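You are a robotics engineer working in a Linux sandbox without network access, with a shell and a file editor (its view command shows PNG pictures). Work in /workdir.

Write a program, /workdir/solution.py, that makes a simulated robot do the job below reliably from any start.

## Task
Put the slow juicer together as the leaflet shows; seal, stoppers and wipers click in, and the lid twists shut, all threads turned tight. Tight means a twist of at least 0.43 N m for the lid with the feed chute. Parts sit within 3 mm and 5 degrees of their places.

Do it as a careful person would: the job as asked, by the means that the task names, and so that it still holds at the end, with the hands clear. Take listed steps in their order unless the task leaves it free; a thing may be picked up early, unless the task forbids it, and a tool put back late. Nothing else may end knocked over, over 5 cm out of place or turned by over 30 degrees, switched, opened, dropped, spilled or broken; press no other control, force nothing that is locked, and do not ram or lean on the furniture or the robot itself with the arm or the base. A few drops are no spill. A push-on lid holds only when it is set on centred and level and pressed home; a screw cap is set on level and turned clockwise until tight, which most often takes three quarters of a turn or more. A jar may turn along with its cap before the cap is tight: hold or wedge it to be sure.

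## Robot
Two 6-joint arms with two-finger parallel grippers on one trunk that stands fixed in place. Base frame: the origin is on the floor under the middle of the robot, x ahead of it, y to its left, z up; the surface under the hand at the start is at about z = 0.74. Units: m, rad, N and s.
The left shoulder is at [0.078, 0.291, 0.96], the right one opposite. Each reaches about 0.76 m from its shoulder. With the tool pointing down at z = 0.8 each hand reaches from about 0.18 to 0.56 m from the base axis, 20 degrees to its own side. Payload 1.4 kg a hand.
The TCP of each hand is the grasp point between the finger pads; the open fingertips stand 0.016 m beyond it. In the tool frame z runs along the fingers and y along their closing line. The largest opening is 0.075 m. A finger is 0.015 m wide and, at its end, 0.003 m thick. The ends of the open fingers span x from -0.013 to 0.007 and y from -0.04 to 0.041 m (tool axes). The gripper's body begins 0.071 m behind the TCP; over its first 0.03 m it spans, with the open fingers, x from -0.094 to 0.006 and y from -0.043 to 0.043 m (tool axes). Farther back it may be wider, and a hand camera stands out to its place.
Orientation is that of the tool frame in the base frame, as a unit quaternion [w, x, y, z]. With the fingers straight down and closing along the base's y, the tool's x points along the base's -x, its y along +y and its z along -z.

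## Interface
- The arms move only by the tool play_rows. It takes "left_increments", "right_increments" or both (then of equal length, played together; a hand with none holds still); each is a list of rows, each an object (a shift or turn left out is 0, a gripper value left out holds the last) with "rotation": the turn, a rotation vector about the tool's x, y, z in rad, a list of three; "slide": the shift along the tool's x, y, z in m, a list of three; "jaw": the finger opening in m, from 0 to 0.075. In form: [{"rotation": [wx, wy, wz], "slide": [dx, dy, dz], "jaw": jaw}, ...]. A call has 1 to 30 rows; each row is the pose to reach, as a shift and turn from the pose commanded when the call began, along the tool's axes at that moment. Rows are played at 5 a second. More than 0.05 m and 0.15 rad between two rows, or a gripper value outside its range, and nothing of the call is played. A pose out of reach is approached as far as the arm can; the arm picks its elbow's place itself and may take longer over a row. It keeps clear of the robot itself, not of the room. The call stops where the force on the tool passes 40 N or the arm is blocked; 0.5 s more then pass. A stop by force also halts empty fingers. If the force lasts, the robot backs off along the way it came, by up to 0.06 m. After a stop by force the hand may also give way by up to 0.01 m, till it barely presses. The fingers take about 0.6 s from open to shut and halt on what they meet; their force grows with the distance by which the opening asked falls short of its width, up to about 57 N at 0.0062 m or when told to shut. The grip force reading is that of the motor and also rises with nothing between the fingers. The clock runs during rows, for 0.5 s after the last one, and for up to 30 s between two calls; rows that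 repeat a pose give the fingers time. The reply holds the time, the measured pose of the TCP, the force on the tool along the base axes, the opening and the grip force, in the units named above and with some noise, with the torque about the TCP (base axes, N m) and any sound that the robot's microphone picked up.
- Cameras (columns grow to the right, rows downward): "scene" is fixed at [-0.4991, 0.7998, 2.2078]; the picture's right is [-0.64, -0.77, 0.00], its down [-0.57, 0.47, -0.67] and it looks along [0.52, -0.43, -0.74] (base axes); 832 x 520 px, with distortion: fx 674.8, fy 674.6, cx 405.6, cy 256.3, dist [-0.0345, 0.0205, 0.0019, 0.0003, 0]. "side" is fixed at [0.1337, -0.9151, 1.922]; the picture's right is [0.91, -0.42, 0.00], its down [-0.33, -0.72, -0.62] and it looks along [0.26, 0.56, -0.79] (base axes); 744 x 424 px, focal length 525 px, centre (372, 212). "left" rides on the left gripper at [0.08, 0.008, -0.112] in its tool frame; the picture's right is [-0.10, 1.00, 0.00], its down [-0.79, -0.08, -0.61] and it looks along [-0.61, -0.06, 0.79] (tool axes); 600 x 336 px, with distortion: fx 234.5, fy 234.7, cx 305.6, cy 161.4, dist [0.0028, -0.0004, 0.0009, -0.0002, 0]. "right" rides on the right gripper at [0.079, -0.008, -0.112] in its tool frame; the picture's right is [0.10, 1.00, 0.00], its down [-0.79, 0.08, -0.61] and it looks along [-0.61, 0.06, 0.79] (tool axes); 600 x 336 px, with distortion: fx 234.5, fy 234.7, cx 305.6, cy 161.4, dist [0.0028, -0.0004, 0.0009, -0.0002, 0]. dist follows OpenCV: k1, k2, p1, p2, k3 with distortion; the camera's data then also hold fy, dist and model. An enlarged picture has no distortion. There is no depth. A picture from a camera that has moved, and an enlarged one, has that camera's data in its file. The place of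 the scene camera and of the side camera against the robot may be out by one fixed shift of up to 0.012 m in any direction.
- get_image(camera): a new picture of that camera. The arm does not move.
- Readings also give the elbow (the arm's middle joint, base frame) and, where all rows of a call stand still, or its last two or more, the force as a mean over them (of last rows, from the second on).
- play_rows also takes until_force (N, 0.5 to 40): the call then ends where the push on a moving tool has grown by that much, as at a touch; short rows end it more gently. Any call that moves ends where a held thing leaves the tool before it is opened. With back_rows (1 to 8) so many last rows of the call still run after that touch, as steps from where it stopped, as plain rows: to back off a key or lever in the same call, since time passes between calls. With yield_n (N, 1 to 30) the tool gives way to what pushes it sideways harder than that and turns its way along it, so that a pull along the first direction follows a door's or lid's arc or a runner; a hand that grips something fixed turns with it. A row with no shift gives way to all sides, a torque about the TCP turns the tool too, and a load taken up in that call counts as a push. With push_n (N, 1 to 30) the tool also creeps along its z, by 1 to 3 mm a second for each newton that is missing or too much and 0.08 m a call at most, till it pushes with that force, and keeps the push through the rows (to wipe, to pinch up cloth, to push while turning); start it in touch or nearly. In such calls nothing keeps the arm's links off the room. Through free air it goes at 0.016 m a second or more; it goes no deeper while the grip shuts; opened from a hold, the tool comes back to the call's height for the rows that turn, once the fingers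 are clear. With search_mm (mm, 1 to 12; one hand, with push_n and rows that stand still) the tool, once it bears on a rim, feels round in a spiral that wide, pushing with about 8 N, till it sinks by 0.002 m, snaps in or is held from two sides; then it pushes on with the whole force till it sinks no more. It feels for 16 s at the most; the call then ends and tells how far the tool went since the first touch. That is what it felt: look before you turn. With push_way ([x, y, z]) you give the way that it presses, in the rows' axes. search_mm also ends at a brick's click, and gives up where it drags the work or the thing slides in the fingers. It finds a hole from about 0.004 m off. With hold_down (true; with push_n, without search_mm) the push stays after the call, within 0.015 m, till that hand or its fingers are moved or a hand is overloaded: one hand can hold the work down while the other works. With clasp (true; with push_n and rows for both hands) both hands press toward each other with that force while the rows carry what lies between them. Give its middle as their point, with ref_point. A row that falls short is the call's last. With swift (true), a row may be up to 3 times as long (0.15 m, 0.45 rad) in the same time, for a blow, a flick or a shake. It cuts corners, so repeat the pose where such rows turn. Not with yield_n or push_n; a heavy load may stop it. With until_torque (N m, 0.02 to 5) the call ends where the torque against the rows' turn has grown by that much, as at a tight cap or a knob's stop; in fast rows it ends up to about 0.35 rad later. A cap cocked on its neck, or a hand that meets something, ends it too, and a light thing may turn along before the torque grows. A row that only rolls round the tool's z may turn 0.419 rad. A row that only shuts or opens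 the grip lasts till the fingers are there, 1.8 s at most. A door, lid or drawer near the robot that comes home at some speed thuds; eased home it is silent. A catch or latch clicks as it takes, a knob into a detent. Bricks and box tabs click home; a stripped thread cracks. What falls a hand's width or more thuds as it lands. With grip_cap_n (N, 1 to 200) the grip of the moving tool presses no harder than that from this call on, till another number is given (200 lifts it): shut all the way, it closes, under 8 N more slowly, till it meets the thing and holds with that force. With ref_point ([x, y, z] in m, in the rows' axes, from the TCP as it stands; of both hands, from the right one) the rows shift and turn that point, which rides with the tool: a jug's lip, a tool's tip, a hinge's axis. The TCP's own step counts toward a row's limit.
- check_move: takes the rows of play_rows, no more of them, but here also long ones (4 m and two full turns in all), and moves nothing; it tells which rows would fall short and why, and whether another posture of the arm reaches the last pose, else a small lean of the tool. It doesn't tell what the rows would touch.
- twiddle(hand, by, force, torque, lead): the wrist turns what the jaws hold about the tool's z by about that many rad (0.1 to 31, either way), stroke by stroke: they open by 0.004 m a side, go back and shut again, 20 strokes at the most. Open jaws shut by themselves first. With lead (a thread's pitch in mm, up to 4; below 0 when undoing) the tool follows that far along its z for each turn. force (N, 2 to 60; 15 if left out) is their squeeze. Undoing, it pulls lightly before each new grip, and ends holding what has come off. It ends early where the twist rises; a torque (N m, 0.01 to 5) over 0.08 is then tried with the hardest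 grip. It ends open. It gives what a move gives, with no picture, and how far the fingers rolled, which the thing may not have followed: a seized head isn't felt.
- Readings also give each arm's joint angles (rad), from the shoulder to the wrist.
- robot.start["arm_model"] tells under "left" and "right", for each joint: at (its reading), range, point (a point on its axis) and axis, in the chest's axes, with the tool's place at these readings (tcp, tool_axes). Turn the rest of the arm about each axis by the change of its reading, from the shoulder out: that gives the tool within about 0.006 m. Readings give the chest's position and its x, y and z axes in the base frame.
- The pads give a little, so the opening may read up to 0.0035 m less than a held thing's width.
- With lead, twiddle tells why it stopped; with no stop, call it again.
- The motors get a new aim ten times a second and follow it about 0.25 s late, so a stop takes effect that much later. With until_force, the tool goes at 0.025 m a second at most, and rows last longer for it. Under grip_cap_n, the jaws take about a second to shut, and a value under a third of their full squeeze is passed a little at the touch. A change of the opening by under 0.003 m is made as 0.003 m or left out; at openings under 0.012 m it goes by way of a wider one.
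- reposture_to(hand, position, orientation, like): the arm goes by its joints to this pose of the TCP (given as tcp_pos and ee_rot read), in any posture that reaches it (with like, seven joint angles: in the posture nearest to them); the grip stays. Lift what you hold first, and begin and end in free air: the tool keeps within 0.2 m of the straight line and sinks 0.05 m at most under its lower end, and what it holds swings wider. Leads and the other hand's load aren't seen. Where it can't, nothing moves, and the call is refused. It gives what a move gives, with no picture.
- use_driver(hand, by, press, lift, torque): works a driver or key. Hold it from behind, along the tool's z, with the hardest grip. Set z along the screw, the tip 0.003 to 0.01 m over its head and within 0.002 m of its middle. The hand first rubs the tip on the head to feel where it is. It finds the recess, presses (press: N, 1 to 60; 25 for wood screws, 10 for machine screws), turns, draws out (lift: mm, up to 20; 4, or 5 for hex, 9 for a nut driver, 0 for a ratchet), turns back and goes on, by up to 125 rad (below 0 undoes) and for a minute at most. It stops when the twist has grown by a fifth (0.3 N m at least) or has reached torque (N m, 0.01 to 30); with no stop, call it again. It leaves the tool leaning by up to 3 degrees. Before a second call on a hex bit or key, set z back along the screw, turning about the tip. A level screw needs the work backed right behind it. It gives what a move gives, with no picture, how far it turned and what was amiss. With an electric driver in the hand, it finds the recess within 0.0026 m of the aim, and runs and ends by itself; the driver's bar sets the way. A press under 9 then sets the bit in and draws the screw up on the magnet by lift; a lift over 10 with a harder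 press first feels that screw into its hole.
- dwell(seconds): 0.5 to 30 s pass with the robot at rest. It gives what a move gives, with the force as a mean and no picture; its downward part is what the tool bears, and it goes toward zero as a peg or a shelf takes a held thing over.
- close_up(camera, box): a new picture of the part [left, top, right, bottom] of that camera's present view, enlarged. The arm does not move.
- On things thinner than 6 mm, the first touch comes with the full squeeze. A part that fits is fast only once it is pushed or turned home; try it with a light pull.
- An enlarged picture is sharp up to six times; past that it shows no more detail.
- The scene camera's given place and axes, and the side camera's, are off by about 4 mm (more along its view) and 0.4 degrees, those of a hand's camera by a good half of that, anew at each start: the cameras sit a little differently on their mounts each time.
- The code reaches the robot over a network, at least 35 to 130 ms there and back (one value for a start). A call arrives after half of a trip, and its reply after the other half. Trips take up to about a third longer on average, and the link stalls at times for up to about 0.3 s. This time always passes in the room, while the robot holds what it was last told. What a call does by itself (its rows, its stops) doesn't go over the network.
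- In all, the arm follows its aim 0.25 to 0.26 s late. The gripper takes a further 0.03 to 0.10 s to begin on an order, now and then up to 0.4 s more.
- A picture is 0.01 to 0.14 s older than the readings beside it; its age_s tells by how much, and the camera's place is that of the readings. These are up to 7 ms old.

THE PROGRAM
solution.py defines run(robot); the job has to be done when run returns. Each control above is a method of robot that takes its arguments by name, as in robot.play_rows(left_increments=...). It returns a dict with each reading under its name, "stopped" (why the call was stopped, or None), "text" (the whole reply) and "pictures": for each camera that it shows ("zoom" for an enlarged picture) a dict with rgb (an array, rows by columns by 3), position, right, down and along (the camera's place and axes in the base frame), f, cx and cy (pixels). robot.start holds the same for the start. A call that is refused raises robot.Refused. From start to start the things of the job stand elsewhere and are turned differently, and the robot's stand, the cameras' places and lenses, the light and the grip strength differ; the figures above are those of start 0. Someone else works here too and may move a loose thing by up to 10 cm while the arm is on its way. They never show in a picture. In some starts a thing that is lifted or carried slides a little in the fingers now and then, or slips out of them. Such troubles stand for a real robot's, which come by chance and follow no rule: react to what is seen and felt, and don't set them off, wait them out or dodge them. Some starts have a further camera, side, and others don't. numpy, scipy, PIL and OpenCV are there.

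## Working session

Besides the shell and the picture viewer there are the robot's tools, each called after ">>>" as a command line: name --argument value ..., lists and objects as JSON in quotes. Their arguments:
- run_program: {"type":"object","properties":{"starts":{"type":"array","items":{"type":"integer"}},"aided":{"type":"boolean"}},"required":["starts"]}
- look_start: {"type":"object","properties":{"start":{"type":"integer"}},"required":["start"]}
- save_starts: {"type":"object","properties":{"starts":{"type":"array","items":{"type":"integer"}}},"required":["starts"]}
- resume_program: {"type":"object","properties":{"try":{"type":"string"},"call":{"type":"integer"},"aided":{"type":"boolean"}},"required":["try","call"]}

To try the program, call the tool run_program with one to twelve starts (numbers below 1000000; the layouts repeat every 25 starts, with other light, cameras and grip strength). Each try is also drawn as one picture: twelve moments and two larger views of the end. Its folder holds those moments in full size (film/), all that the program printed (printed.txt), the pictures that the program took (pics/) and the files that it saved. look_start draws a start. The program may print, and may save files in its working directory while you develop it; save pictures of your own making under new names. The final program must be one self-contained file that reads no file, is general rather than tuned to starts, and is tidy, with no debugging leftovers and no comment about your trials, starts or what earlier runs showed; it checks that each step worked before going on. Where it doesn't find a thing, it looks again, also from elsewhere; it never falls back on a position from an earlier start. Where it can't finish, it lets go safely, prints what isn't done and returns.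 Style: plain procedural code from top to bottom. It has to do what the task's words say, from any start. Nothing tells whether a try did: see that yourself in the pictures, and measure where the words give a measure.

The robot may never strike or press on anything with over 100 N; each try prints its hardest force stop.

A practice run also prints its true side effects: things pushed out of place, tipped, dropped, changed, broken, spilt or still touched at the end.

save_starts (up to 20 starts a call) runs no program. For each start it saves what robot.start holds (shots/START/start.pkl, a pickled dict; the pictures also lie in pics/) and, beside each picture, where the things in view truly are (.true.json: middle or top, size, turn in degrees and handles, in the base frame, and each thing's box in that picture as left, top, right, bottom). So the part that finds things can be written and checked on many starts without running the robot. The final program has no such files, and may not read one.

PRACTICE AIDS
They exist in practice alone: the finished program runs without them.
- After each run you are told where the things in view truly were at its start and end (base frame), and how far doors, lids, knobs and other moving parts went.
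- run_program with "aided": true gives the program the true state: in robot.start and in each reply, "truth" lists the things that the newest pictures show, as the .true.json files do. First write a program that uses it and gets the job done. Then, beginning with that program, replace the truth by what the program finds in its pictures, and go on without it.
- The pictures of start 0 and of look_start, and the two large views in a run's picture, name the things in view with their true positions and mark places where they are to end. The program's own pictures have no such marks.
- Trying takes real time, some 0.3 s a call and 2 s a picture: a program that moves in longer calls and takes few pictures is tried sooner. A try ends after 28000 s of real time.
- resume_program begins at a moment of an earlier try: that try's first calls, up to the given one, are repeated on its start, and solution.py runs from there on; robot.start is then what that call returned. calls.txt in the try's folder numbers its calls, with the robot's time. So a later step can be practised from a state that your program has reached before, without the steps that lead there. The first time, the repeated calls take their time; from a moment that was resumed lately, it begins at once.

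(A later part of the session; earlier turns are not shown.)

```bash
cd /workdir && cat src/50_look* src/60_hold* src/65_base*
```

```text
# ---------------------------------------------------------------- looking

PLAIN = {}    # camera -> its unenlarged picture's size, focal length and centre
MOUNT = {}    # hand -> its camera's place as the robot gives it


def begin(robot):
    """Set up what is known of the robot and its cameras."""
    LINE.update(robot=robot, reply=robot.start)
    for hand in HANDS:
        arm, read = hand + ' arm', read_pose(robot.start, hand)
        PARENT.update({hand: arm, hand + ' camera': hand})
        PLACE[hand], TRIM[hand], LOAD[hand] = np.eye(4), np.zeros(6), 0.0
        track(hand, joints(hand, read))
        causes = np.diag([0.4 * DEG] * 3 + [2.2 * DEG] * 3 + [3.5 * MM] * 3 + [0.7 * DEG] * 2)
        causes[6, 1:4] = 4.6 * MM / DEG * np.diag(causes)[1:4]
        DOUBT[np.ix_(SLOT[arm], SLOT[arm])] = causes @ causes.T
        MOUNT[hand] = PLACE[hand + ' camera'] = inverse(read) @ camera_pose(robot.start['pictures'][hand])
        loosen(hand + ' camera', 2.3, 0.22)
    for hand in HANDS:
        renew_aim(hand)
    for name, picture in robot.start['pictures'].items():
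        camera = name + ' camera' * (name in HANDS)
        if name not in HANDS:
            assume(camera, camera_pose(picture), 9, 0.45)
        PLAIN[camera] = dict(blank_shot(picture, camera), name=name)


def fixed_cameras():
    return [camera for camera in PLAIN if camera not in PARENT]


def enlarge(camera, box):
    picture = LINE['robot'].close_up(camera=PLAIN[camera]['name'], box=[float(edge) for edge in box])['pictures']['zoom']
    if camera in PARENT:
        hand = PARENT[camera]
        track(hand, joints(hand, camera_pose(picture) @ inverse(MOUNT[hand])))
    return make_shot(picture, camera)


def shoot(camera, points, margin):
    """An enlarged picture of some points and a margin round them, if the camera has them in view."""
    plain = PLAIN[camera]
    pixels, depth = project(plain, points)
    inside = (depth > 0.03) & (np.abs(pixels - plain['size'] / 2) < plain['size'] / 2).all(1)
    if inside.mean() < 0.3:
        return None
    pad = margin * plain['f'] / np.median(depth[inside])
    low, high = pixels[inside].min(0) - pad, pixels[inside].max(0) + pad
    size = plain['size'] * np.clip(((high - low) / plain['size']).max(), 1 / 6, 1)
    corner = np.clip((low + high - size) / 2, 0, plain['size'] - size)
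    return enlarge(camera, [*corner, *(corner + size)])


def unsure(name, base=None):
    """The largest standard deviation of a thing's place, as seen from another."""
    return np.sqrt(np.linalg.eigvalsh(doubt_of(name, base, np.eye(3)))[-1])


def shoot_at(camera, name, points=None):
    points = apply(where(name), PARTS[name]['skin']) if points is None else points
    return shoot(camera, points, 8 * MM + 2.5 * unsure(name, camera))


def squashed(name):
    return name == 'sieve' and PARENT.get(name) in HANDS


def usable(views):
    return [(shot, name) for shot, name in views
            if shot and not squashed(name) and len(edge_points(shot, name)[0]) >= 12]


def allow_jolt(views, name, *looseness):
    """Loosen a part that may have slid or been pushed, if the views then fit it clearly better."""
    def support():
        result = fit(views)
        return np.average(result['support'][own], weights=result['count'][own] + 1)

    views = usable(views)
    own = np.array([seen == name for _, seen in views])
    if own.any():
        kept, firm = DOUBT.copy(), support()
        loosen(name, *looseness)
        loose = support()
        print('  jolt', name, round(firm, 2), round(loose, 2), 'JOLTED' * int(loose >= 1.15 * firm))
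        if loose < 1.15 * firm:
            DOUBT[:] = kept


def measure(views, least=0.3):
    """Fit the views, leave out those that don't bear their part out, and take over the rest.

    Gives the best support of each part, and None for a part that no picture could show.
    """
    seen = dict.fromkeys(name for _, name in views)
    views = usable(views)
    while views:
        result = fit(views)
        good = result['support'] >= min(least, result['support'].max() + (result['support'].max() < least))
        for (_, name), support, kept in zip(views, result['support'], good):
            if not kept or good.all():
                seen[name] = max(seen[name] or 0, support)
        if good.all():
            take_over(result, 0)
            break
        views = list(itertools.compress(views, good))
    return seen


def missing(support):
    return support is not None and support < 0.25


def look(names, cameras, points=None, jolt=None):
    """Measure parts in pictures of the first one, or of the given points; gives the first one's support.

    Jolt is by how much the first part may have been moved unnoticed.
    """
    shots = [shoot_at(camera, names[0], points) for camera in cameras]
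    views = [(shot, name) for shot in shots for name in names]
    if jolt:
        allow_jolt(views, names[0], *jolt)
    return measure(views)[names[0]]


def see_fingers(hand):
    """Find how the camera sits on the hand from a picture of the open fingers."""
    camera = hand + ' camera'
    measure([(shoot(camera, apply(where(hand), OPEN_HAND['creases'][:, :3]), 8 * MM), hand)])


def view_poses(hand, target, distances):
    """Poses of a hand that put the target in its camera's view above the fingers, and the directions to the camera."""
    mount = PLACE[hand + ' camera']
    axes = np.meshgrid(np.arange(0, 360, 15), np.arange(-10, 61, 14), (-25, 0, 25), (16, 28), distances)
    azimuth, tilt, aside, up, distance = (axis.ravel() for axis in axes)
    rotations = Rotation.from_euler('yz', np.c_[-tilt, azimuth], degrees=True).as_matrix() * [-1, 1, -1]
    rays = unit(np.c_[-np.tan(up * DEG), np.tan(aside * DEG), np.ones(len(up))])
    tools = np.tile(np.eye(4), (len(up), 1, 1))
    tools[:, :3, :3] = rotations
    tools[:, :3, 3] = target - np.einsum('nij,nj->ni', rotations, mount[:3, 3] + rays * distance[:, None])
    return tools, -np.einsum('nij,nj->ni', rotations, rays)


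def aim_camera(hand, points, unlike=None, busy=(), distances=(0.26, 0.32), skip=()):
    """Bring a hand's camera to a free place from which it sees the points, best across a given direction.

    Busy are readings that the other arm is about to have; skip are parts that don't count as hiding.
    """
    mount, worker = PLACE[hand + ' camera'], other(hand)
    tools, ways = view_poses(hand, points.mean(0), distances)
    q, lenses = angles_for(hand, tools), (tools @ mount)[:, :3, 3]
    costs = effort(hand, tools[:, None]) + 0.15 * norm(q - ANGLES[hand]) + 3 * (ways[:, 2] - 0.7) ** 2
    costs += 20 * np.maximum(0.15 - lenses[:, 0], 0) + 10 * np.maximum(0.05 - SIDE[hand] * tools[:, 1, 3], 0)
    if unlike is not None:
        costs += 2 * (ways @ unlike) ** 2
    things, busy = obstacles(), [*busy, WANT[worker]]
    screens = [(part, inverse(m)) for part, m in obstacles(skip) + whole_arm(worker, busy[0])]
    offers = []
    for k in np.argsort(costs)[:300]:
        if np.isinf(costs[k]) or len(offers) > 5 and costs[k] > sorted(offers)[5][0]:
            break
        if apart(hand, [q[k]], busy) > 0.055 and clearance([tools[k]], WIDEST, things) >= FAR:
            hidden = np.max([hides(part, apply(back, points), apply(back, lenses[k])) * 0.6 ** part['clear']
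                             for part, back in screens], 0)
            offers.append((costs[k] + 4 * hidden.mean(), k))
    for _, k in sorted(offers)[:6]:
        if travel(hand, tools[k], needed=False):
            return True
    return False

# ---------------------------------------------------------------- taking hold

SQUEEZE = {'seal': 6, 'juice stopper': 15, 'pulp stopper': 15}
WEIGHTS = {'drum': 2.5, 'lid': 1.5, 'cup': 1.0, 'beaker': 1.0, 'auger': 1.0}
OVER_ALL = 0.885   # fingers at this height are above all loose parts
EMPTY = 0.6 * MM


def eyes(hand):
    return [hand + ' camera']


def near(name, point, radius):
    points = apply(where(name), PARTS[name]['skin'])
    return points[norm(points - point) < radius]


def off_target(hand, goal, point=None):
    """How far a point that rides with the hand is from where it would be with the hand at goal."""
    point = where(hand)[:3, 3] if point is None else point
    return apply(goal @ inverse(where(hand)), point) - point


def backed_off(tool, height):
    return shifted(tool, height * way_out(tool))


def reach_for(name, grips, opening):
    """Bring fingers round a part; grips give each hand's pose in the part's frame."""
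    def goals(height):
        return {hand: backed_off(where(name) @ grip, height) for hand, grip in grips.items()}

    def inspect():
        views = [(shoot_at(hand + ' camera', name, near(name, m[:3, 3], 0.125)), name) for hand, m in goals(0).items()]
        allow_jolt(views, name, (5, 5, 0.5), (1.5, 1.5, 8))
        if missing(measure(views)[name]) or norm(middle(name) - before) > 0.015:
            raise Setback(f'the {name} is not where it was')

    def miss(height):
        return max(norm(off_target(hand, m)) for hand, m in goals(height).items())

    before = middle(name)
    beside = {hand: shifted(m, 0.3 * (len(grips) - 1) * (m[:3, 3] - before) * [1, 1, 0]) for hand, m in goals(0.05).items()}
    for hand, m in beside.items():
        above = shifted(m, max(OVER_ALL - m[2, 3], 0) * Z)
        travel(hand, above if slack(angles_for(hand, above)) > 0.06 else m)
    set_jaws(dict.fromkeys(grips, opening))
    check_table(grips)
    for hand, m in beside.items():
        travel(hand, m)
    loosen(name, (1, 1, 0.3), (0.3, 0.3, 4 if 'wiper' in name else 1))
    inspect()
    for _ in range(3):
        settle(goals(0.026))
        inspect()
        print('above',miss(0.026)/MM)
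        if miss(0.026) < 2 * MM:
            break
    for _ in range(3):
        settle(goals(0), 0.007)
        print('at',miss(0)/MM)
        if miss(0) < 1.5 * MM:
            break


def withdraw(hands, height=0.045):
    follow({hand: straight(hand, backed_off(tool_at(hand, WANT[hand]), height), 0.009) for hand in hands}, tremble=0.7)


def slide_in(hand):
    """By how much a held part may have slid in the fingers."""
    return (4, 0.5, 4), (2, 10, 2), where(hand)


def pick(hand, name, grip, width):
    """Take a part up, and see how it sits in the fingers."""
    TRIED.append((name, hand, where(name) @ grip))
    reach_for(name, {hand: grip}, width + 2 * SPARE)
    set_jaws({hand: 0.0}, grip_cap_n=SQUEEZE.get(name, 200))
    print('width', width / MM, OPENING[hand] / MM, LINE['reply'][hand + '_gripper_force'])
    if not max(width - 6 * MM, EMPTY) < OPENING[hand] < width + 3 * MM:
        raise Setback(f'the fingers did not get hold of the {name}')
    attach(name, hand)
    loosen(name, (0.8, 2, 0.8), 2.5, where(hand))
    LOAD[hand] = WEIGHTS.get(name, 0.3)
    loosen(hand, 0.3 * LOAD[hand], 0.1 * LOAD[hand])
    glide({hand: shifted(tool_at(hand, WANT[hand]), 0.045 * Z)}, 0.008, tremble=0.5)
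    if missing(look([name], eyes(hand), jolt=slide_in(hand))) or OPENING[hand] < EMPTY:
        raise Setback(f'the {name} did not come up with the hand')


def let_go(hand, spare=3 * MM):
    """Open the fingers a little, and leave the part."""
    name = held_by(hand)
    attach(name, None)
    LOAD[hand] = 0.0
    follow({hand: [WANT[hand]] * 4}, jaws={hand: OPENING[hand] + 2 * spare})
    withdraw([hand])


def set_down(hand, name, m):
    """Put a part down at a free place, and see how it has come to rest."""
    travel(hand, shifted(m, 0.04 * Z) @ inverse(PLACE[name]))
    loosen(name, 0.5, 1)
    if missing(look([name], eyes(hand), jolt=slide_in(hand))):
        raise Setback(f'the {name} has slipped in the fingers')
    settle({hand: shifted(m, 4 * MM * Z) @ inverse(PLACE[name])})
    glide({hand: shifted(m, -1.5 * MM * Z) @ inverse(PLACE[name])}, 0.0015, tremble=0.5)
    let_go(hand, SPARE)
    assume(name, m, (3, 3, 1), (5, 5, 10))
    if missing(look([name], eyes(hand))):
        raise Setback(f'the {name} did not stay as it was put down')
    go_home(hand)


def put_aside(hand):
    """Put the held part down at the free place that suits its grip best."""
    name, things = held_by(hand), obstacles()
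    places = free_places(name, 100)
    tools = np.reshape(places, (-1, 4, 4)) @ inverse(PLACE[name])
    costs = effort(hand, along(tools, Z, [0, 0.05])) + 3 * np.maximum(0.15 - SIDE[hand] * tools[:, 1, 3], 0)
    for k in np.argsort(costs):
        if costs[k] < np.inf and crowding(hand, tools[k], OPENING[hand] + 2 * SPARE, things) < 0.3:
            return set_down(hand, name, places[k])
    raise Setback(f'there is no room to put the {name} down')


def review_grip(hand):
    """Find out whether a part is still in the fingers, and how it hangs there."""
    name = held_by(hand)
    if OPENING[hand] < EMPTY:
        LOAD[hand] = 0.0
        return attach(name, None)
    tool, m = where(hand), where(name)
    reach = norm(middle(name) - tool[:3, 3]) + PARTS[name]['radius']
    shots = list(filter(None, (shoot(camera, tool[None, :3, 3], reach) for camera in eyes(hand) + fixed_cameras())))
    offers = []
    for angle in (0, *range(-90, 91, 15)) * (not squashed(name)):
        prior = turned(m, angle * DEG * tool[:3, 1], tool[:3, 3]), (5, 1, 5), (3, 8, 3), tool
        assume(name, *prior)
        merit, result = appraise(name, shots)
        offers.append((merit - 0.0005 * abs(angle), result, prior))
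    if offers:
        print('review', np.array([o[0] for o in offers]))
        _, result, prior = max(offers, key=first)
        assume(name, *prior)
        take_over(result)

# ---------------------------------------------------------------- step 1: the base

BASE_LIFT = 0.034


def base_course():
    """Poses of the base, clear of the parts, from where it stands to the front of the gap between the mats."""
    left, right = (apply(where(hand + ' mat'), [-0.15, -0.155 * SIDE[hand], 0]) for hand in HANDS)
    ideal = np.array([max(left[0], 0.3), (left[1] + right[1]) / 2 + 0.006, -np.pi / 2])
    step = np.array([0.01, 0.01, 10 * DEG])
    cells = np.moveaxis(np.mgrid[-2:36, -16:17, -27:28], 0, -1) * step
    edge = [(0.155, y) for y in np.arange(-0.4, 0.4, 0.01)]
    for part, m in obstacles(['base', *MATS]):
        points = apply(m, part['skin'])[:, :2]
        edge += list(thin_out(points[ConvexHull(points).vertices], 0.008))
    gaps = np.zeros(cells.shape[:3])
    for k in range(cells.shape[2]):
        local = (np.array(edge) - (ideal + cells[:, :, k])[..., None, :2]) @ turn((ideal + cells[0, 0, k])[2] * Z)[:2, :2]
        gaps[:, :, k] = norm(np.maximum(np.abs(local) - PARTS['base']['box'][1][:2], 0)).min(-1)
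    m = where('base')
    start = np.r_[m[:2, 3] - ideal[:2], wrap(heading(m[:3, 0]) - ideal[2])]
    toll = 1 + (0.02 / np.maximum(gaps, MM)) ** 2 + (np.maximum(cells[..., 0] + ideal[0] - 0.42, 0) / 0.07) ** 2
    on_mat = np.maximum(np.abs(cells[..., 1]) - (left[1] - right[1] - 0.354) / 2, 0)
    cost = np.abs(cells) @ [20, 10, 5] + 30 * on_mat + 100 * np.maximum(0.025 - gaps, 0) + 100 * (gaps < 5 * MM)
    moves = np.array([move for move in itertools.product((-1, 0, 1), repeat=3) if any(move)])
    choice = np.full(cost.shape, -1)
    for _ in range(60):
        padded = np.pad(cost, 1, constant_values=np.inf)
        for k, (a, b, c) in enumerate(moves + 1):
            offer = padded[a:, b:, c:][tuple(map(slice, cost.shape))] + toll * norm(moves[k] * [0.01, 0.01, 0.02])
            choice[offer < cost] = k
            cost = np.minimum(cost, offer)
    cell = np.array(np.unravel_index(np.argmin(norm((cells - start) / step)), cost.shape))
    course = [start, start]
    while choice[tuple(cell)] >= 0:
        cell = cell + moves[choice[tuple(cell)]]
        course.append(cells[tuple(cell)])
    course = np.array(course + [cells[tuple(cell)]] * 2) + ideal
    return np.array([standing([x, y, TABLE], yaw) for x, y, yaw in (course[:-1] + course[1:]) / 2])


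def base_grips(course):
    """Grips on opposite points of the rim that follow the course farthest, and how many of its poses that is."""
    grips, things, half = GRIPS['base'], obstacles(), len(HEADINGS) // 2
    tools = dict(zip(HANDS, (grips['tool'], np.roll(grips['tool'], -half, 1))))
    costs = {}
    for hand in HANDS:
        poses, tilt = course @ tools[hand][:, :, None], grips['tilt'][:, None]
        awkward = effort(hand, np.concatenate([along(poses, Z, [0, 0.045]), along(poses, way_out(poses), [0.055])], -3))
        shunned = 1.5 * tilt ** 2 + 3 * tilt ** 4 + 3 * tried_before('base', hand, poses[:, :, 0])
        costs[hand] = np.maximum.accumulate(awkward, -1) + shunned[..., None]
    left, right = (np.array([apply(m, HAND_BALLS[:, :3]) for m in tools[hand][:, 0]]) for hand in HANDS)
    gaps = (norm(left[:, None, :, None] - right[:, None]) - HAND_BALLS[:, 3:] - HAND_BALLS[:, 3]).min((2, 3))
    closeness = np.where(gaps > 0.03, 90 * np.maximum(0.045 - gaps, 0), np.inf)[:, :, None, None]
    progress = 0.7 * np.arange(len(course)) + 4 * (np.arange(len(course)) >= len(course) - 2)
    total = costs['left'][:, None] + costs['right'] + closeness - progress
    for _ in range(1000):
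        i, j, k, last = np.unravel_index(np.argmin(total), total.shape)
        if np.isinf(total[i, j, k, last]):
            break
        chosen = {'left': tools['left'][i, k], 'right': tools['right'][j, k]}
        poses = course[[0, last // 2, last]]
        ways = zip(*(angles_for(hand, poses @ grip) for hand, grip in chosen.items()))
        if clearance([where('base') @ chosen['left']], 0.015, things) < 0.5 * MM:
            total[i, :, k] = np.inf
        elif clearance([where('base') @ chosen['right']], 0.015, things) < 0.5 * MM:
            total[:, j, k] = np.inf
        elif min(apart('left', [a], [b])[0] for a, b in ways) < 0.018:
            total[max(i - 1, 0):i + 2, max(j - 1, 0):j + 2, k, max(last - 1, 0):] = np.inf
        elif allowed({hand: [aim_for(hand, angles_for(hand, m @ shifted(grip, -0.1 * grip[:3, 3] * [1, 1, 0])), -load)
                             for m in poses for load in (0, 15)] for hand, grip in chosen.items()}):
            print('grips',gaps[i,j],grips['tilt'][[i,j]]/DEG)
            return chosen, last + 1
        else:
            total[max(i - 4, 0):i + 5, max(j - 4, 0):j + 5, k, max(last - 2, 0):] = np.inf
    raise Setback('the two hands find no hold on the base')


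def carry_base(course):
    """Lift the base a little with both hands, lead it along the course, and set it down."""
    grips = {hand: inverse(where('base')) @ where(hand) for hand in HANDS}

    def lead(poses, height, **options):
        ways = {hand: list(angles_for(hand, pose(None, height * Z) @ np.array(poses) @ grips[hand])) for hand in HANDS}
        if not follow(ways, **options):
            raise Setback('the hands were stopped with the base')

    def heights(m):
        return np.array([(where(hand) - m @ grips[hand])[2, 3] for hand in HANDS])

    def bear(m):
        for _ in range(6):
            lead([m], BASE_LIFT, calm=True)
            short = BASE_LIFT - heights(m)
            print('bear',short/MM,LOAD)
            if np.abs(short).max() < 4 * MM:
                return
            for hand, lack in zip(HANDS, short):
                LOAD[hand] = min(LOAD[hand] + 250 * lack, 22)

    def reached():
        m = between(*(where(hand) @ inverse(grips[hand]) for hand in HANDS), 0.5)
        return standing([*m[:2, 3], 0], heading(m[:3, 0]) - heading(start[:3, 0])) @ pose(start[:3, :3], start[2, 3] * Z)

    start = where('base')
    course = [shifted(m, (start[2, 3] - TABLE) * Z) for m in course]
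    fine = [between(a, b, share) for a, b in zip([start] + course, course) for share in (0.5, 1)]
    LOAD.update(dict.fromkeys(HANDS, 12.5))
    try:
        lead([shifted(start, height * Z) for height in np.linspace(0, BASE_LIFT, 8)], 0, tremble=0.7)
        bear(start)
        for k in range(0, len(fine), 12):
            lead(fine[k:k + 12], BASE_LIFT, tremble=0.7)
            print('carry',heights(fine[k:k + 12][-1])/MM,[off_target(h,shifted(fine[k:k + 12][-1],BASE_LIFT*Z)@grips[h])/MM for h in HANDS],OPENING)
            if min(OPENING.values()) < EMPTY:
                raise Setback('the base has slipped from a hand')
    finally:
        end = reached()
        lead([shifted(end, height * Z) for height in np.linspace(heights(end).min(), -0.008, 16)], 0, tremble=0.7)
        for share in (0.5, 0):
            for hand in HANDS:
                LOAD[hand] *= share
            lead([end], 0)
        put('base', reached())
        loosen('base', (3, 3, 2), (1, 1, 2))


def place_base():
    """Bring the base, in one or more strokes, to where both hands can work on it."""
    set_jaws(dict.fromkeys(HANDS, 0.015))
    for _ in range(8):
        course = base_course()
        if len(course) < 6:
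            return go_home(*HANDS)
        grips, count = base_grips(course)
        print('stroke',count,len(course),course[count-1][:2,3],heading(course[count-1][:3,0])/DEG)
        TRIED.extend(('base', hand, where('base') @ grip) for hand, grip in grips.items())
        reach_for('base', grips, 0.015)
        set_jaws(dict.fromkeys(HANDS, 0.0), grip_cap_n=200)
        print('base width',OPENING)
        if not all(EMPTY < OPENING[hand] < 8 * MM for hand in HANDS):
            raise Setback('the fingers did not get hold of the base')
        carry_base(course[:count])
        set_jaws(dict.fromkeys(HANDS, 0.015))
        withdraw(HANDS)
        if missing(look(['base'], fixed_cameras() + eyes('left') + eyes('right'), jolt=((10, 10, 1), (1, 1, 6)))):
            raise Setback('the base is not where it was put')
    raise Setback('the base does not get to its place')
```

```bash
cd /workdir && cat src/70_seat* src/75_press* src/80_twist* src/90_run*
```

```text
# ---------------------------------------------------------------- setting a part in its place

RISE = {'seal': 1.5, 'juice stopper': 1.5, 'pulp stopper': 1.5, 'wiper 1': 1.5, 'wiper 2': 1.5, 'lid': 4}


def on_seat(name):
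    return inverse(seat_of(name)) @ where(name)


def height_of(name):
    """How far the highest point of a part's foot is above its seat."""
    points = PARTS[name]['skin']
    return apply(on_seat(name), points[points[:, 2] < 0.5 * MM])[:, 2].max()


def over_seat(name, yaw, height, aside=0.0):
    """The pose of the hand that holds a part at some height above its seat."""
    return shifted(seat_of(name) @ standing(height * Z, yaw), aside) @ inverse(PLACE[name])


def watch(hand, name, tools):
    """Bring a hand's camera to where it sees a seat from another side than the working hand at these poses."""
    worker = other(hand)
    top, gate, _ = way_in(name)
    points = apply(seat_of(name), np.vstack([thin_out(PARTS[name]['skin'], 0.015) + height * Z for height in (gate, top)]))
    ray = unit(apply(tools[0], PLACE[worker + ' camera'][:3, 3]) - points.mean(0))
    if not aim_camera(hand, points, ray, [angles_for(worker, tool) for tool in tools]):
        go_home(hand)


def look_in(name, cameras, jolt=None):
    """Measure a part together with what it goes on."""
    parent = SEATS[name][0]
    mouth = apply(seat_of(name), way_in(name)[1] * Z)
    points = np.vstack([apply(where(name), PARTS[name]['skin']), near(parent, mouth, 0.04), mouth])
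    return look([name, parent], cameras, points, jolt)


def best_yaw(hand, name):
    """The turn in its seat to which the hand can best bring the held part; rather that of the leaflet."""
    top, _, low = way_in(name)
    yaws = np.arange(0, 360, FITS.get(name, 10))
    tools = np.array([over_seat(name, yaw * DEG, low) for yaw in yaws])
    ways = np.concatenate([along(tools, way_out(tools), [0, 0.05]), along(tools, Z, [top + 0.012 - low])], -3)
    costs = effort(hand, ways, 0.03) + 1.5 * (yaws % LOOKS.get(name, 10) > 0)
    for k in np.flatnonzero(costs < np.inf):
        costs[k] += crowding(hand, tools[k], OPENING[hand] + 4 * MM, obstacles(), -1.5 * MM)
    if costs.min() == np.inf:
        raise Setback(f'the {name} cannot be brought to its place in this grip')
    return yaws[np.argmin(costs)] * DEG


def lower(hand, name, yaw, aside, heights, forces):
    """Lead the held part through some heights over its seat, shaking so that an edge can slip in. Gives its height."""
    way = angles_for(hand, np.array([over_seat(name, yaw, height, aside) for height in heights]))
    if not follow({hand: list(way)}, tremble=0.7, down=forces):
        raise Setback(f'the {name} met something')
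    print('  peck', forces[-1], (aside / MM)[:2], 'h', round(height_of(name) / MM, 1), 'off', on_seat(name)[:2, 3] / MM, 'rot', turn_of(on_seat(name) @ standing(None, -yaw)) / DEG)
    return height_of(name)


def sink(hand, name, yaw, aside):
    """Follow a part that has entered its way in, never pushing far ahead of it. Gives the height that it reaches."""
    _, gate, low = way_in(name)
    height, stalls = height_of(name), 0
    while height >= low + 1.5 * MM and stalls < 2:
        before, end = height, max(height - np.clip(gate - height, 3 * MM, 14 * MM), low)
        heights = [*np.linspace(before, end, int((before - end) / (4 * MM)) + 2), end, end]
        height = lower(hand, name, yaw, aside, heights, [1.5 + 2 * stalls])
        stalls = stalls + 1 if height > before - MM else 0
    return height


def insert(hand, name):
    """Bring the held part into its seat, so far that it can be let go."""
    def measure_grip(cameras):
        if missing(look_in(name, cameras, slide_in(hand))) or OPENING[hand] < EMPTY:
            raise Setback(f'the {name} has slipped in the fingers')

    top, gate, low = way_in(name)
    yaw, cameras = best_yaw(hand, name), eyes(hand) + eyes(other(hand))
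    travel(hand, over_seat(name, yaw, top + 0.012))
    watch(other(hand), name, [over_seat(name, yaw, height) for height in (gate, low, top + 0.03)])
    check_table([other(hand)], ['base'])
    loosen(name, 0.5, 1)
    measure_grip(cameras + fixed_cameras())
    drift, ledge = np.zeros(3), gate
    for k in range(30):
        if k % 4 == 0:
            if k:
                loosen(SEATS[name][0], (0.4, 0.4, 0), (0, 0, 2 if 'wiper' in name else 0.2))
            for _ in range(2):
                settle({hand: over_seat(name, yaw, ledge + 3 * MM)})
                loosen(name, 0.15, 0.3)
                measure_grip(cameras)
                print('  gate h', round(height_of(name) / MM, 1), 'off', on_seat(name)[:2, 3] / MM, 'rot', turn_of(on_seat(name) @ standing(None, -yaw)) / DEG, 'sd', unsure(name, SEATS[name][0]) / MM)
                if norm(on_seat(name)[:2, 3]) < 1.2 * MM:
                    break
        spot = 0.35 * MM * np.sqrt(max(k - 1, 0)) * flat(2.4 * k)
        aside = spot - drift
        heights = ledge + np.array([3, 3, 3, 1, -1, -1, -1, -1, -1, -1]) * MM
        height = lower(hand, name, yaw, aside, heights, [0] * 5 + [0.7, 1.4, 2])
        drift = drift + 0.5 * ((where(name) - seat_of(name))[:3, 3] - spot) * [1, 1, 0]
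        if height < ledge - 1.5 * MM:
            height = sink(hand, name, yaw, aside)
        if height < low + 1.5 * MM:
            return
        if height < ledge - 5 * MM:
            ledge = height
    raise Setback(f'the {name} does not go in')


def seated(name, rise):
    """Whether a part is taken to be in its seat, or by no more than rise above it."""
    m, slim = on_seat(name), 1.4 if 'wiper' in name else 1
    return norm(m[:2, 3]) < 3.5 * MM * slim and -8 * MM < m[2, 3] < 3 * MM + rise and m[2, 2] > np.cos(4.5 * DEG * slim)


def check_seat(name, rise):
    """See that a part sits in its place, in doubt also from elsewhere. If it doesn't, it counts as loose again."""
    points = apply(seat_of(name), thin_out(PARTS[name]['skin'], 0.015))
    for hand in (None, *HANDS):
        if hand:
            aim_camera(hand, points, unit(where(hand + ' camera')[:3, 3] - points.mean(0)), skip=[name])
            loosen(name, 2, 2)
        support = look_in(name, eyes('left') + eyes('right') + fixed_cameras() * bool(hand), (4, 6))
        print('SET', name, on_seat(name)[:3, 3] / MM, round(angle_between(Z, on_seat(name)[:3, 2]) / DEG, 1), support, seated(name, rise))
        if not missing(support) and seated(name, rise):
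            return
    attach(name, None)
    raise Setback(f'the {name} does not sit in its place')


def take_as_seated(name):
    assume(name, seat_of(name) @ standing(None, heading(on_seat(name)[:3, 0])), 0.4, (0.4, 0.4, 1.5))


def fetch(name):
    """Get a part into a hand that can bring it to its seat, if need be by way of other places."""
    for _ in range(4):
        move = next_move(name)
        print('PART', name, move['hand'], 'seat', move['seat'], 'tilts', np.array([angle_between(-Z, (m @ move['grip'])[:3, 2]) // DEG for m in (where(name), move['goal'])]), move['goal'][:3, 3], move['goal'][:3, 2])
        pick(move['hand'], name, move['grip'], move['width'])
        if move['seat']:
            return
        set_down(move['hand'], name, move['goal'])
    raise Setback(f'the {name} does not come to lie well')


def set_in(name):
    """Set a part in its place; what has to be pressed or twisted home stays a little above it."""
    rise = RISE.get(name, 0) * MM
    if name not in PARENT:
        fetch(name)
    hand = PARENT[name]
    if hand in HANDS:
        insert(hand, name)
        let_go(hand)
        height = on_seat(name)[2, 3]
        put(name, shifted(where(name), (np.clip(height, 0, rise) - height) * Z))
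        attach(name, SEATS[name][0])
        loosen(name, (1, 1, 2), 1.5)
    check_seat(name, rise)
    if name not in RISE:
        take_as_seated(name)
    go_home(*sorted(HANDS, key=lambda each: each != hand))

# ---------------------------------------------------------------- clicking parts home

HARDEST = 32


def choose_touch(name, hands):
    """The best way to press on a part with the fingertips: cost, hand, and its pose in the part's frame."""
    touches, things = TOUCHES[name], obstacles([name])
    tools = where(name) @ touches['tool']
    offers = []
    for hand in hands:
        costs = effort(hand, along(tools, Z, [-0.005, 0.04])) + 4 * (touches['tilt'][:, None] - 5 * DEG) ** 2
        costs = np.where(touches['valid'], costs + 0.1 * angles_for(hand, tools)[..., 5] ** 2, np.inf)
        offers += [(cost, hand, index) for index, cost in np.ndenumerate(costs) if cost < np.inf]
    for cost, hand, index in sorted(offers):
        home = shifted(tools[index], -on_seat(name)[2, 3] * Z)
        if (slack(aim_for(hand, angles_for(hand, home), HARDEST)) > 0.03
                and clearance(along(home, Z, [0, 0.02]), touches['width'][0], things).min() > MM):
            return hand, touches['tool'][index]
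    raise Setback(f'no hand can press on the {name}')


def snaps():
    return ' '.join(HEARD).count('snap')


def press(jobs, tremble):
    """Press on parts, harder and harder, till they click; jobs give each hand's part and its pose in that part's frame."""
    def goals(height):
        return {hand: shifted(where(name) @ touch, height * Z) for hand, (name, touch) in jobs.items()}

    def push(hands, low, high):
        forces = np.r_[np.linspace(low, high, int(abs(high - low) / 2.5) + 2), high, high]
        if not follow({hand: [spots[hand]] * len(forces) for hand in hands}, down=forces, tremble=tremble):
            raise Setback('the press was stopped')
        print('  push', high, {h: (off_target(h, goals(0)[h]) / MM, LINE['reply'][h + '_ft_force']) for h in hands})

    set_jaws({hand: TOUCHES[name]['width'][0] for hand, (name, _) in jobs.items()}, grip_cap_n=200)
    for hand, goal in goals(0.03).items():
        travel(hand, goal)
    for _ in range(4):
        settle(goals(5 * MM))
        for hand, (name, _) in jobs.items():
            look_in(name, eyes(hand) + eyes(other(hand)) * (len(jobs) == 1))
        if max(norm(off_target(hand, m)[:2]) for hand, m in goals(0).items()) < 1.8 * MM:
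            break
    glide(goals(0), 0.002, tremble=0.7)
    spots, force = {hand: WANT[hand] for hand in jobs}, 4
    push(jobs, 0, force)
    while snaps() < len(jobs) and force < HARDEST:
        for hand in jobs:
            push([hand], force, force + 4)
        force += 4
    push(jobs, force, 3)
    withdraw(list(jobs), 0.03)


def click_in(names):
    """Press one part home, or two that balance each other."""
    names = sorted(names, key=lambda name: -middle(name)[1])
    for tremble in (0, 0.5):
        jobs = {}
        for name, choice in zip(names, [HANDS] if len(names) == 1 else [[hand] for hand in HANDS]):
            hand, touch = choose_touch(name, choice)
            jobs[hand] = name, touch
        print('CLICK', {h: (n, (where(n) @ t)[:3, 2]) for h, (n, t) in jobs.items()})
        if len(jobs) == 1:
            watch(other(hand), name, [shifted(where(name) @ touch, height * Z) for height in (0, 0.04, -0.06)])
        press(jobs, tremble)
        for name in names:
            loosen(name, (0.7, 0.7, 2), 1.5)
            check_seat(name, MM)
        go_home(*sorted(HANDS, key=lambda hand: hand not in jobs))
        if snaps() >= len(names):
            break
    if snaps() < len(names) and max(on_seat(name)[2, 3] for name in names) > 0.8 * MM:
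        raise Setback(f'the {names[0]} does not click in')
    for name in names:
        take_as_seated(name)

# ---------------------------------------------------------------- twisting the lid shut

TWIST = 0.8
STEP = 5 * DEG


def best_stroke():
    """The grip on the lid's chute that can turn it farthest: the hand, its pose in the lid's frame, and the angle."""
    grips, things, m = GRIPS['lid'], obstacles(['lid']), where('lid')
    costs = grip_costs('lid', m, 0.01)
    runs = np.stack([np.roll(costs, k, -1) for k in range(13)], -1)
    scores = np.maximum.accumulate(runs, -1) - 0.2 * np.arange(13)
    for hand, kind, k, count in zip(*np.unravel_index(np.argsort(scores, None)[:200], scores.shape)):
        tools = m @ grips['tool'][kind, k - np.arange(count + 1)]
        if (count > 1 and np.abs(np.diff(angles_for(HANDS[hand], tools), axis=0)).max() < 0.5
                and clearance(tools, WIDEST, things).min() > 5 * MM):
            return HANDS[hand], grips['tool'][kind, k], count * 10 * DEG
    raise Setback('no hand can turn the lid')


def stroke(hand, span):
    """Turn the held lid clockwise by span, in steps too small to strain it. Tells whether it has become tight."""
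    start, axis = where(hand), where('lid')[:3, 3]

    def lead(ahead, twist):
        """Aim ahead of where the lid stands; gives how far it followed."""
        before = -turn_of(where(hand) @ inverse(start))[2]
        goal = shifted(turned(start, -(before + ahead) * Z, axis), (where(hand) - start)[2, 3] * Z)
        if not follow({hand: [angles_for(hand, goal)] * 2}, tremble=0.7, down=[4], twist=twist):
            raise Setback('the hand was stopped at the lid')
        w = np.linalg.solve(jacobian(hand, ANGLES[hand]).T, STIFFNESS * (AIM[hand] - TRIM[hand] - ANGLES[hand]))
        print('  turn', round(-turn_of(where(hand) @ inverse(start))[2] / DEG, 1), 'z', round((where(hand) - start)[2, 3] / MM, 1), 'w', w[[0, 1, 2, 5]], 'M', LINE['reply'][hand + '_moment'][2], twist)
        return -turn_of(where(hand) @ inverse(start))[2] - before

    done, stalls = lead(0, 0), 0
    while done < span - STEP and stalls < 4:
        gain = lead(0, TWIST) if stalls else lead(STEP, 0)
        done += gain
        stalls = stalls + 1 if gain < (0.6 if stalls else 1.5) * DEG else int(stalls > 0 and gain < 2 * DEG)
    lead(0, 0)
    return stalls == 4


def twist_lid():
    hand, grip, span = best_stroke()
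    print('STROKE', hand, span / DEG, (where('lid') @ grip)[:3, 2])
    reach_for('lid', {hand: grip}, 0.065)
    for _ in range(12):
        set_jaws({hand: 0.0}, grip_cap_n=200)
        print('width', OPENING[hand] / MM)
        tight = stroke(hand, span)
        set_jaws({hand: WIDEST})
        loosen('lid', (0.3, 0.3, 1), 0.5)
        look_in('lid', eyes(hand) + fixed_cameras())
        print('LID', tight, on_seat('lid')[:3, 3] / MM, turn_of(on_seat('lid')) / DEG)
        if tight:
            break
        turned_by = -turn_of(where(hand) @ inverse(where('lid') @ grip))[2]
        follow({hand: [angles_for(hand, turned(where('lid') @ grip, -angle * Z, where('lid')[:3, 3]))
                       for angle in np.linspace(turned_by, 0, int(turned_by / 0.07) + 2)]}, tremble=0.5)
        settle({hand: where('lid') @ grip})
    withdraw([hand], 0.05)
    go_home(hand)
    if not tight:
        raise Setback('the lid does not become tight')

# ---------------------------------------------------------------- the job

STEPS = [('base',), ('brush',), ('cup',), ('beaker',), ('sieve',), ('drum',), ('seal',), ('juice stopper', 'pulp stopper'),
         ('frame',), ('wiper 1',), ('wiper 2',), ('strainer',), ('auger',), ('lid',), ('funnel',), ('pusher',)]
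ATTEMPTS = 7


def get_clear():
    """Draw the hands up and away from whatever they are at; a held part comes along."""
    for hand in HANDS:
        WANT[hand], name = ANGLES[hand], held_by(hand)
        if name:
            review_grip(hand)
        if not held_by(hand):
            LOAD[hand] = 0.0
            follow({hand: [WANT[hand]] * 3}, jaws={hand: OPENING[hand] + 6 * MM})
    for hand in HANDS:
        name, things = held_by(hand), obstacles()
        for _ in range(5):
            tool = tool_at(hand, WANT[hand])
            above = shifted(tool, 0.025 * Z) if name else backed_off(tool, 0.025)
            if clearance([tool], OPENING[hand], things, name) > 0.012 or slack(angles_for(hand, above)) < 0.03:
                break
            follow({hand: straight(hand, above, 0.009)}, tremble=0.7)


def do_step(names):
    if names == ('base',):
        return place_base()
    for name in names:
        set_in(name)
    if names[0] in TOUCHES:
        click_in(names)
    if names == ('lid',):
        twist_lid()


def put_all_aside():
    for hand in filter(held_by, HANDS):
        put_aside(hand)


def carry_out(names):
    """Do a step; after a setback, look the table over and try again. Tells whether it is done."""
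    for notes in (HEARD, TRIED, DOUBTED):
        notes.clear()
    for attempt in range(ATTEMPTS):
        try:
            if attempt:
                get_clear()
            if attempt or not MERIT:
                survey()
            if attempt % 2 == 0:
                put_all_aside()
            do_step(names)
            return True
        except Setback as setback:
            print(f'Setback: {setback}.')
    return False


def give_up(steps):
    """Let go safely, and tell what is not done."""
    for action in (get_clear, put_all_aside, lambda: go_home(*HANDS)):
        try:
            action()
        except Setback as setback:
            print(f'Setback: {setback}.')
    print('Not done:', ', '.join(name for names in steps for name in names))


def run(robot):
    begin(robot)
    for hand in HANDS:
        see_fingers(hand)
    for number, names in enumerate(STEPS):
        if not carry_out(names):
            return give_up(STEPS[number:])
    print('The juicer is put together.')
```

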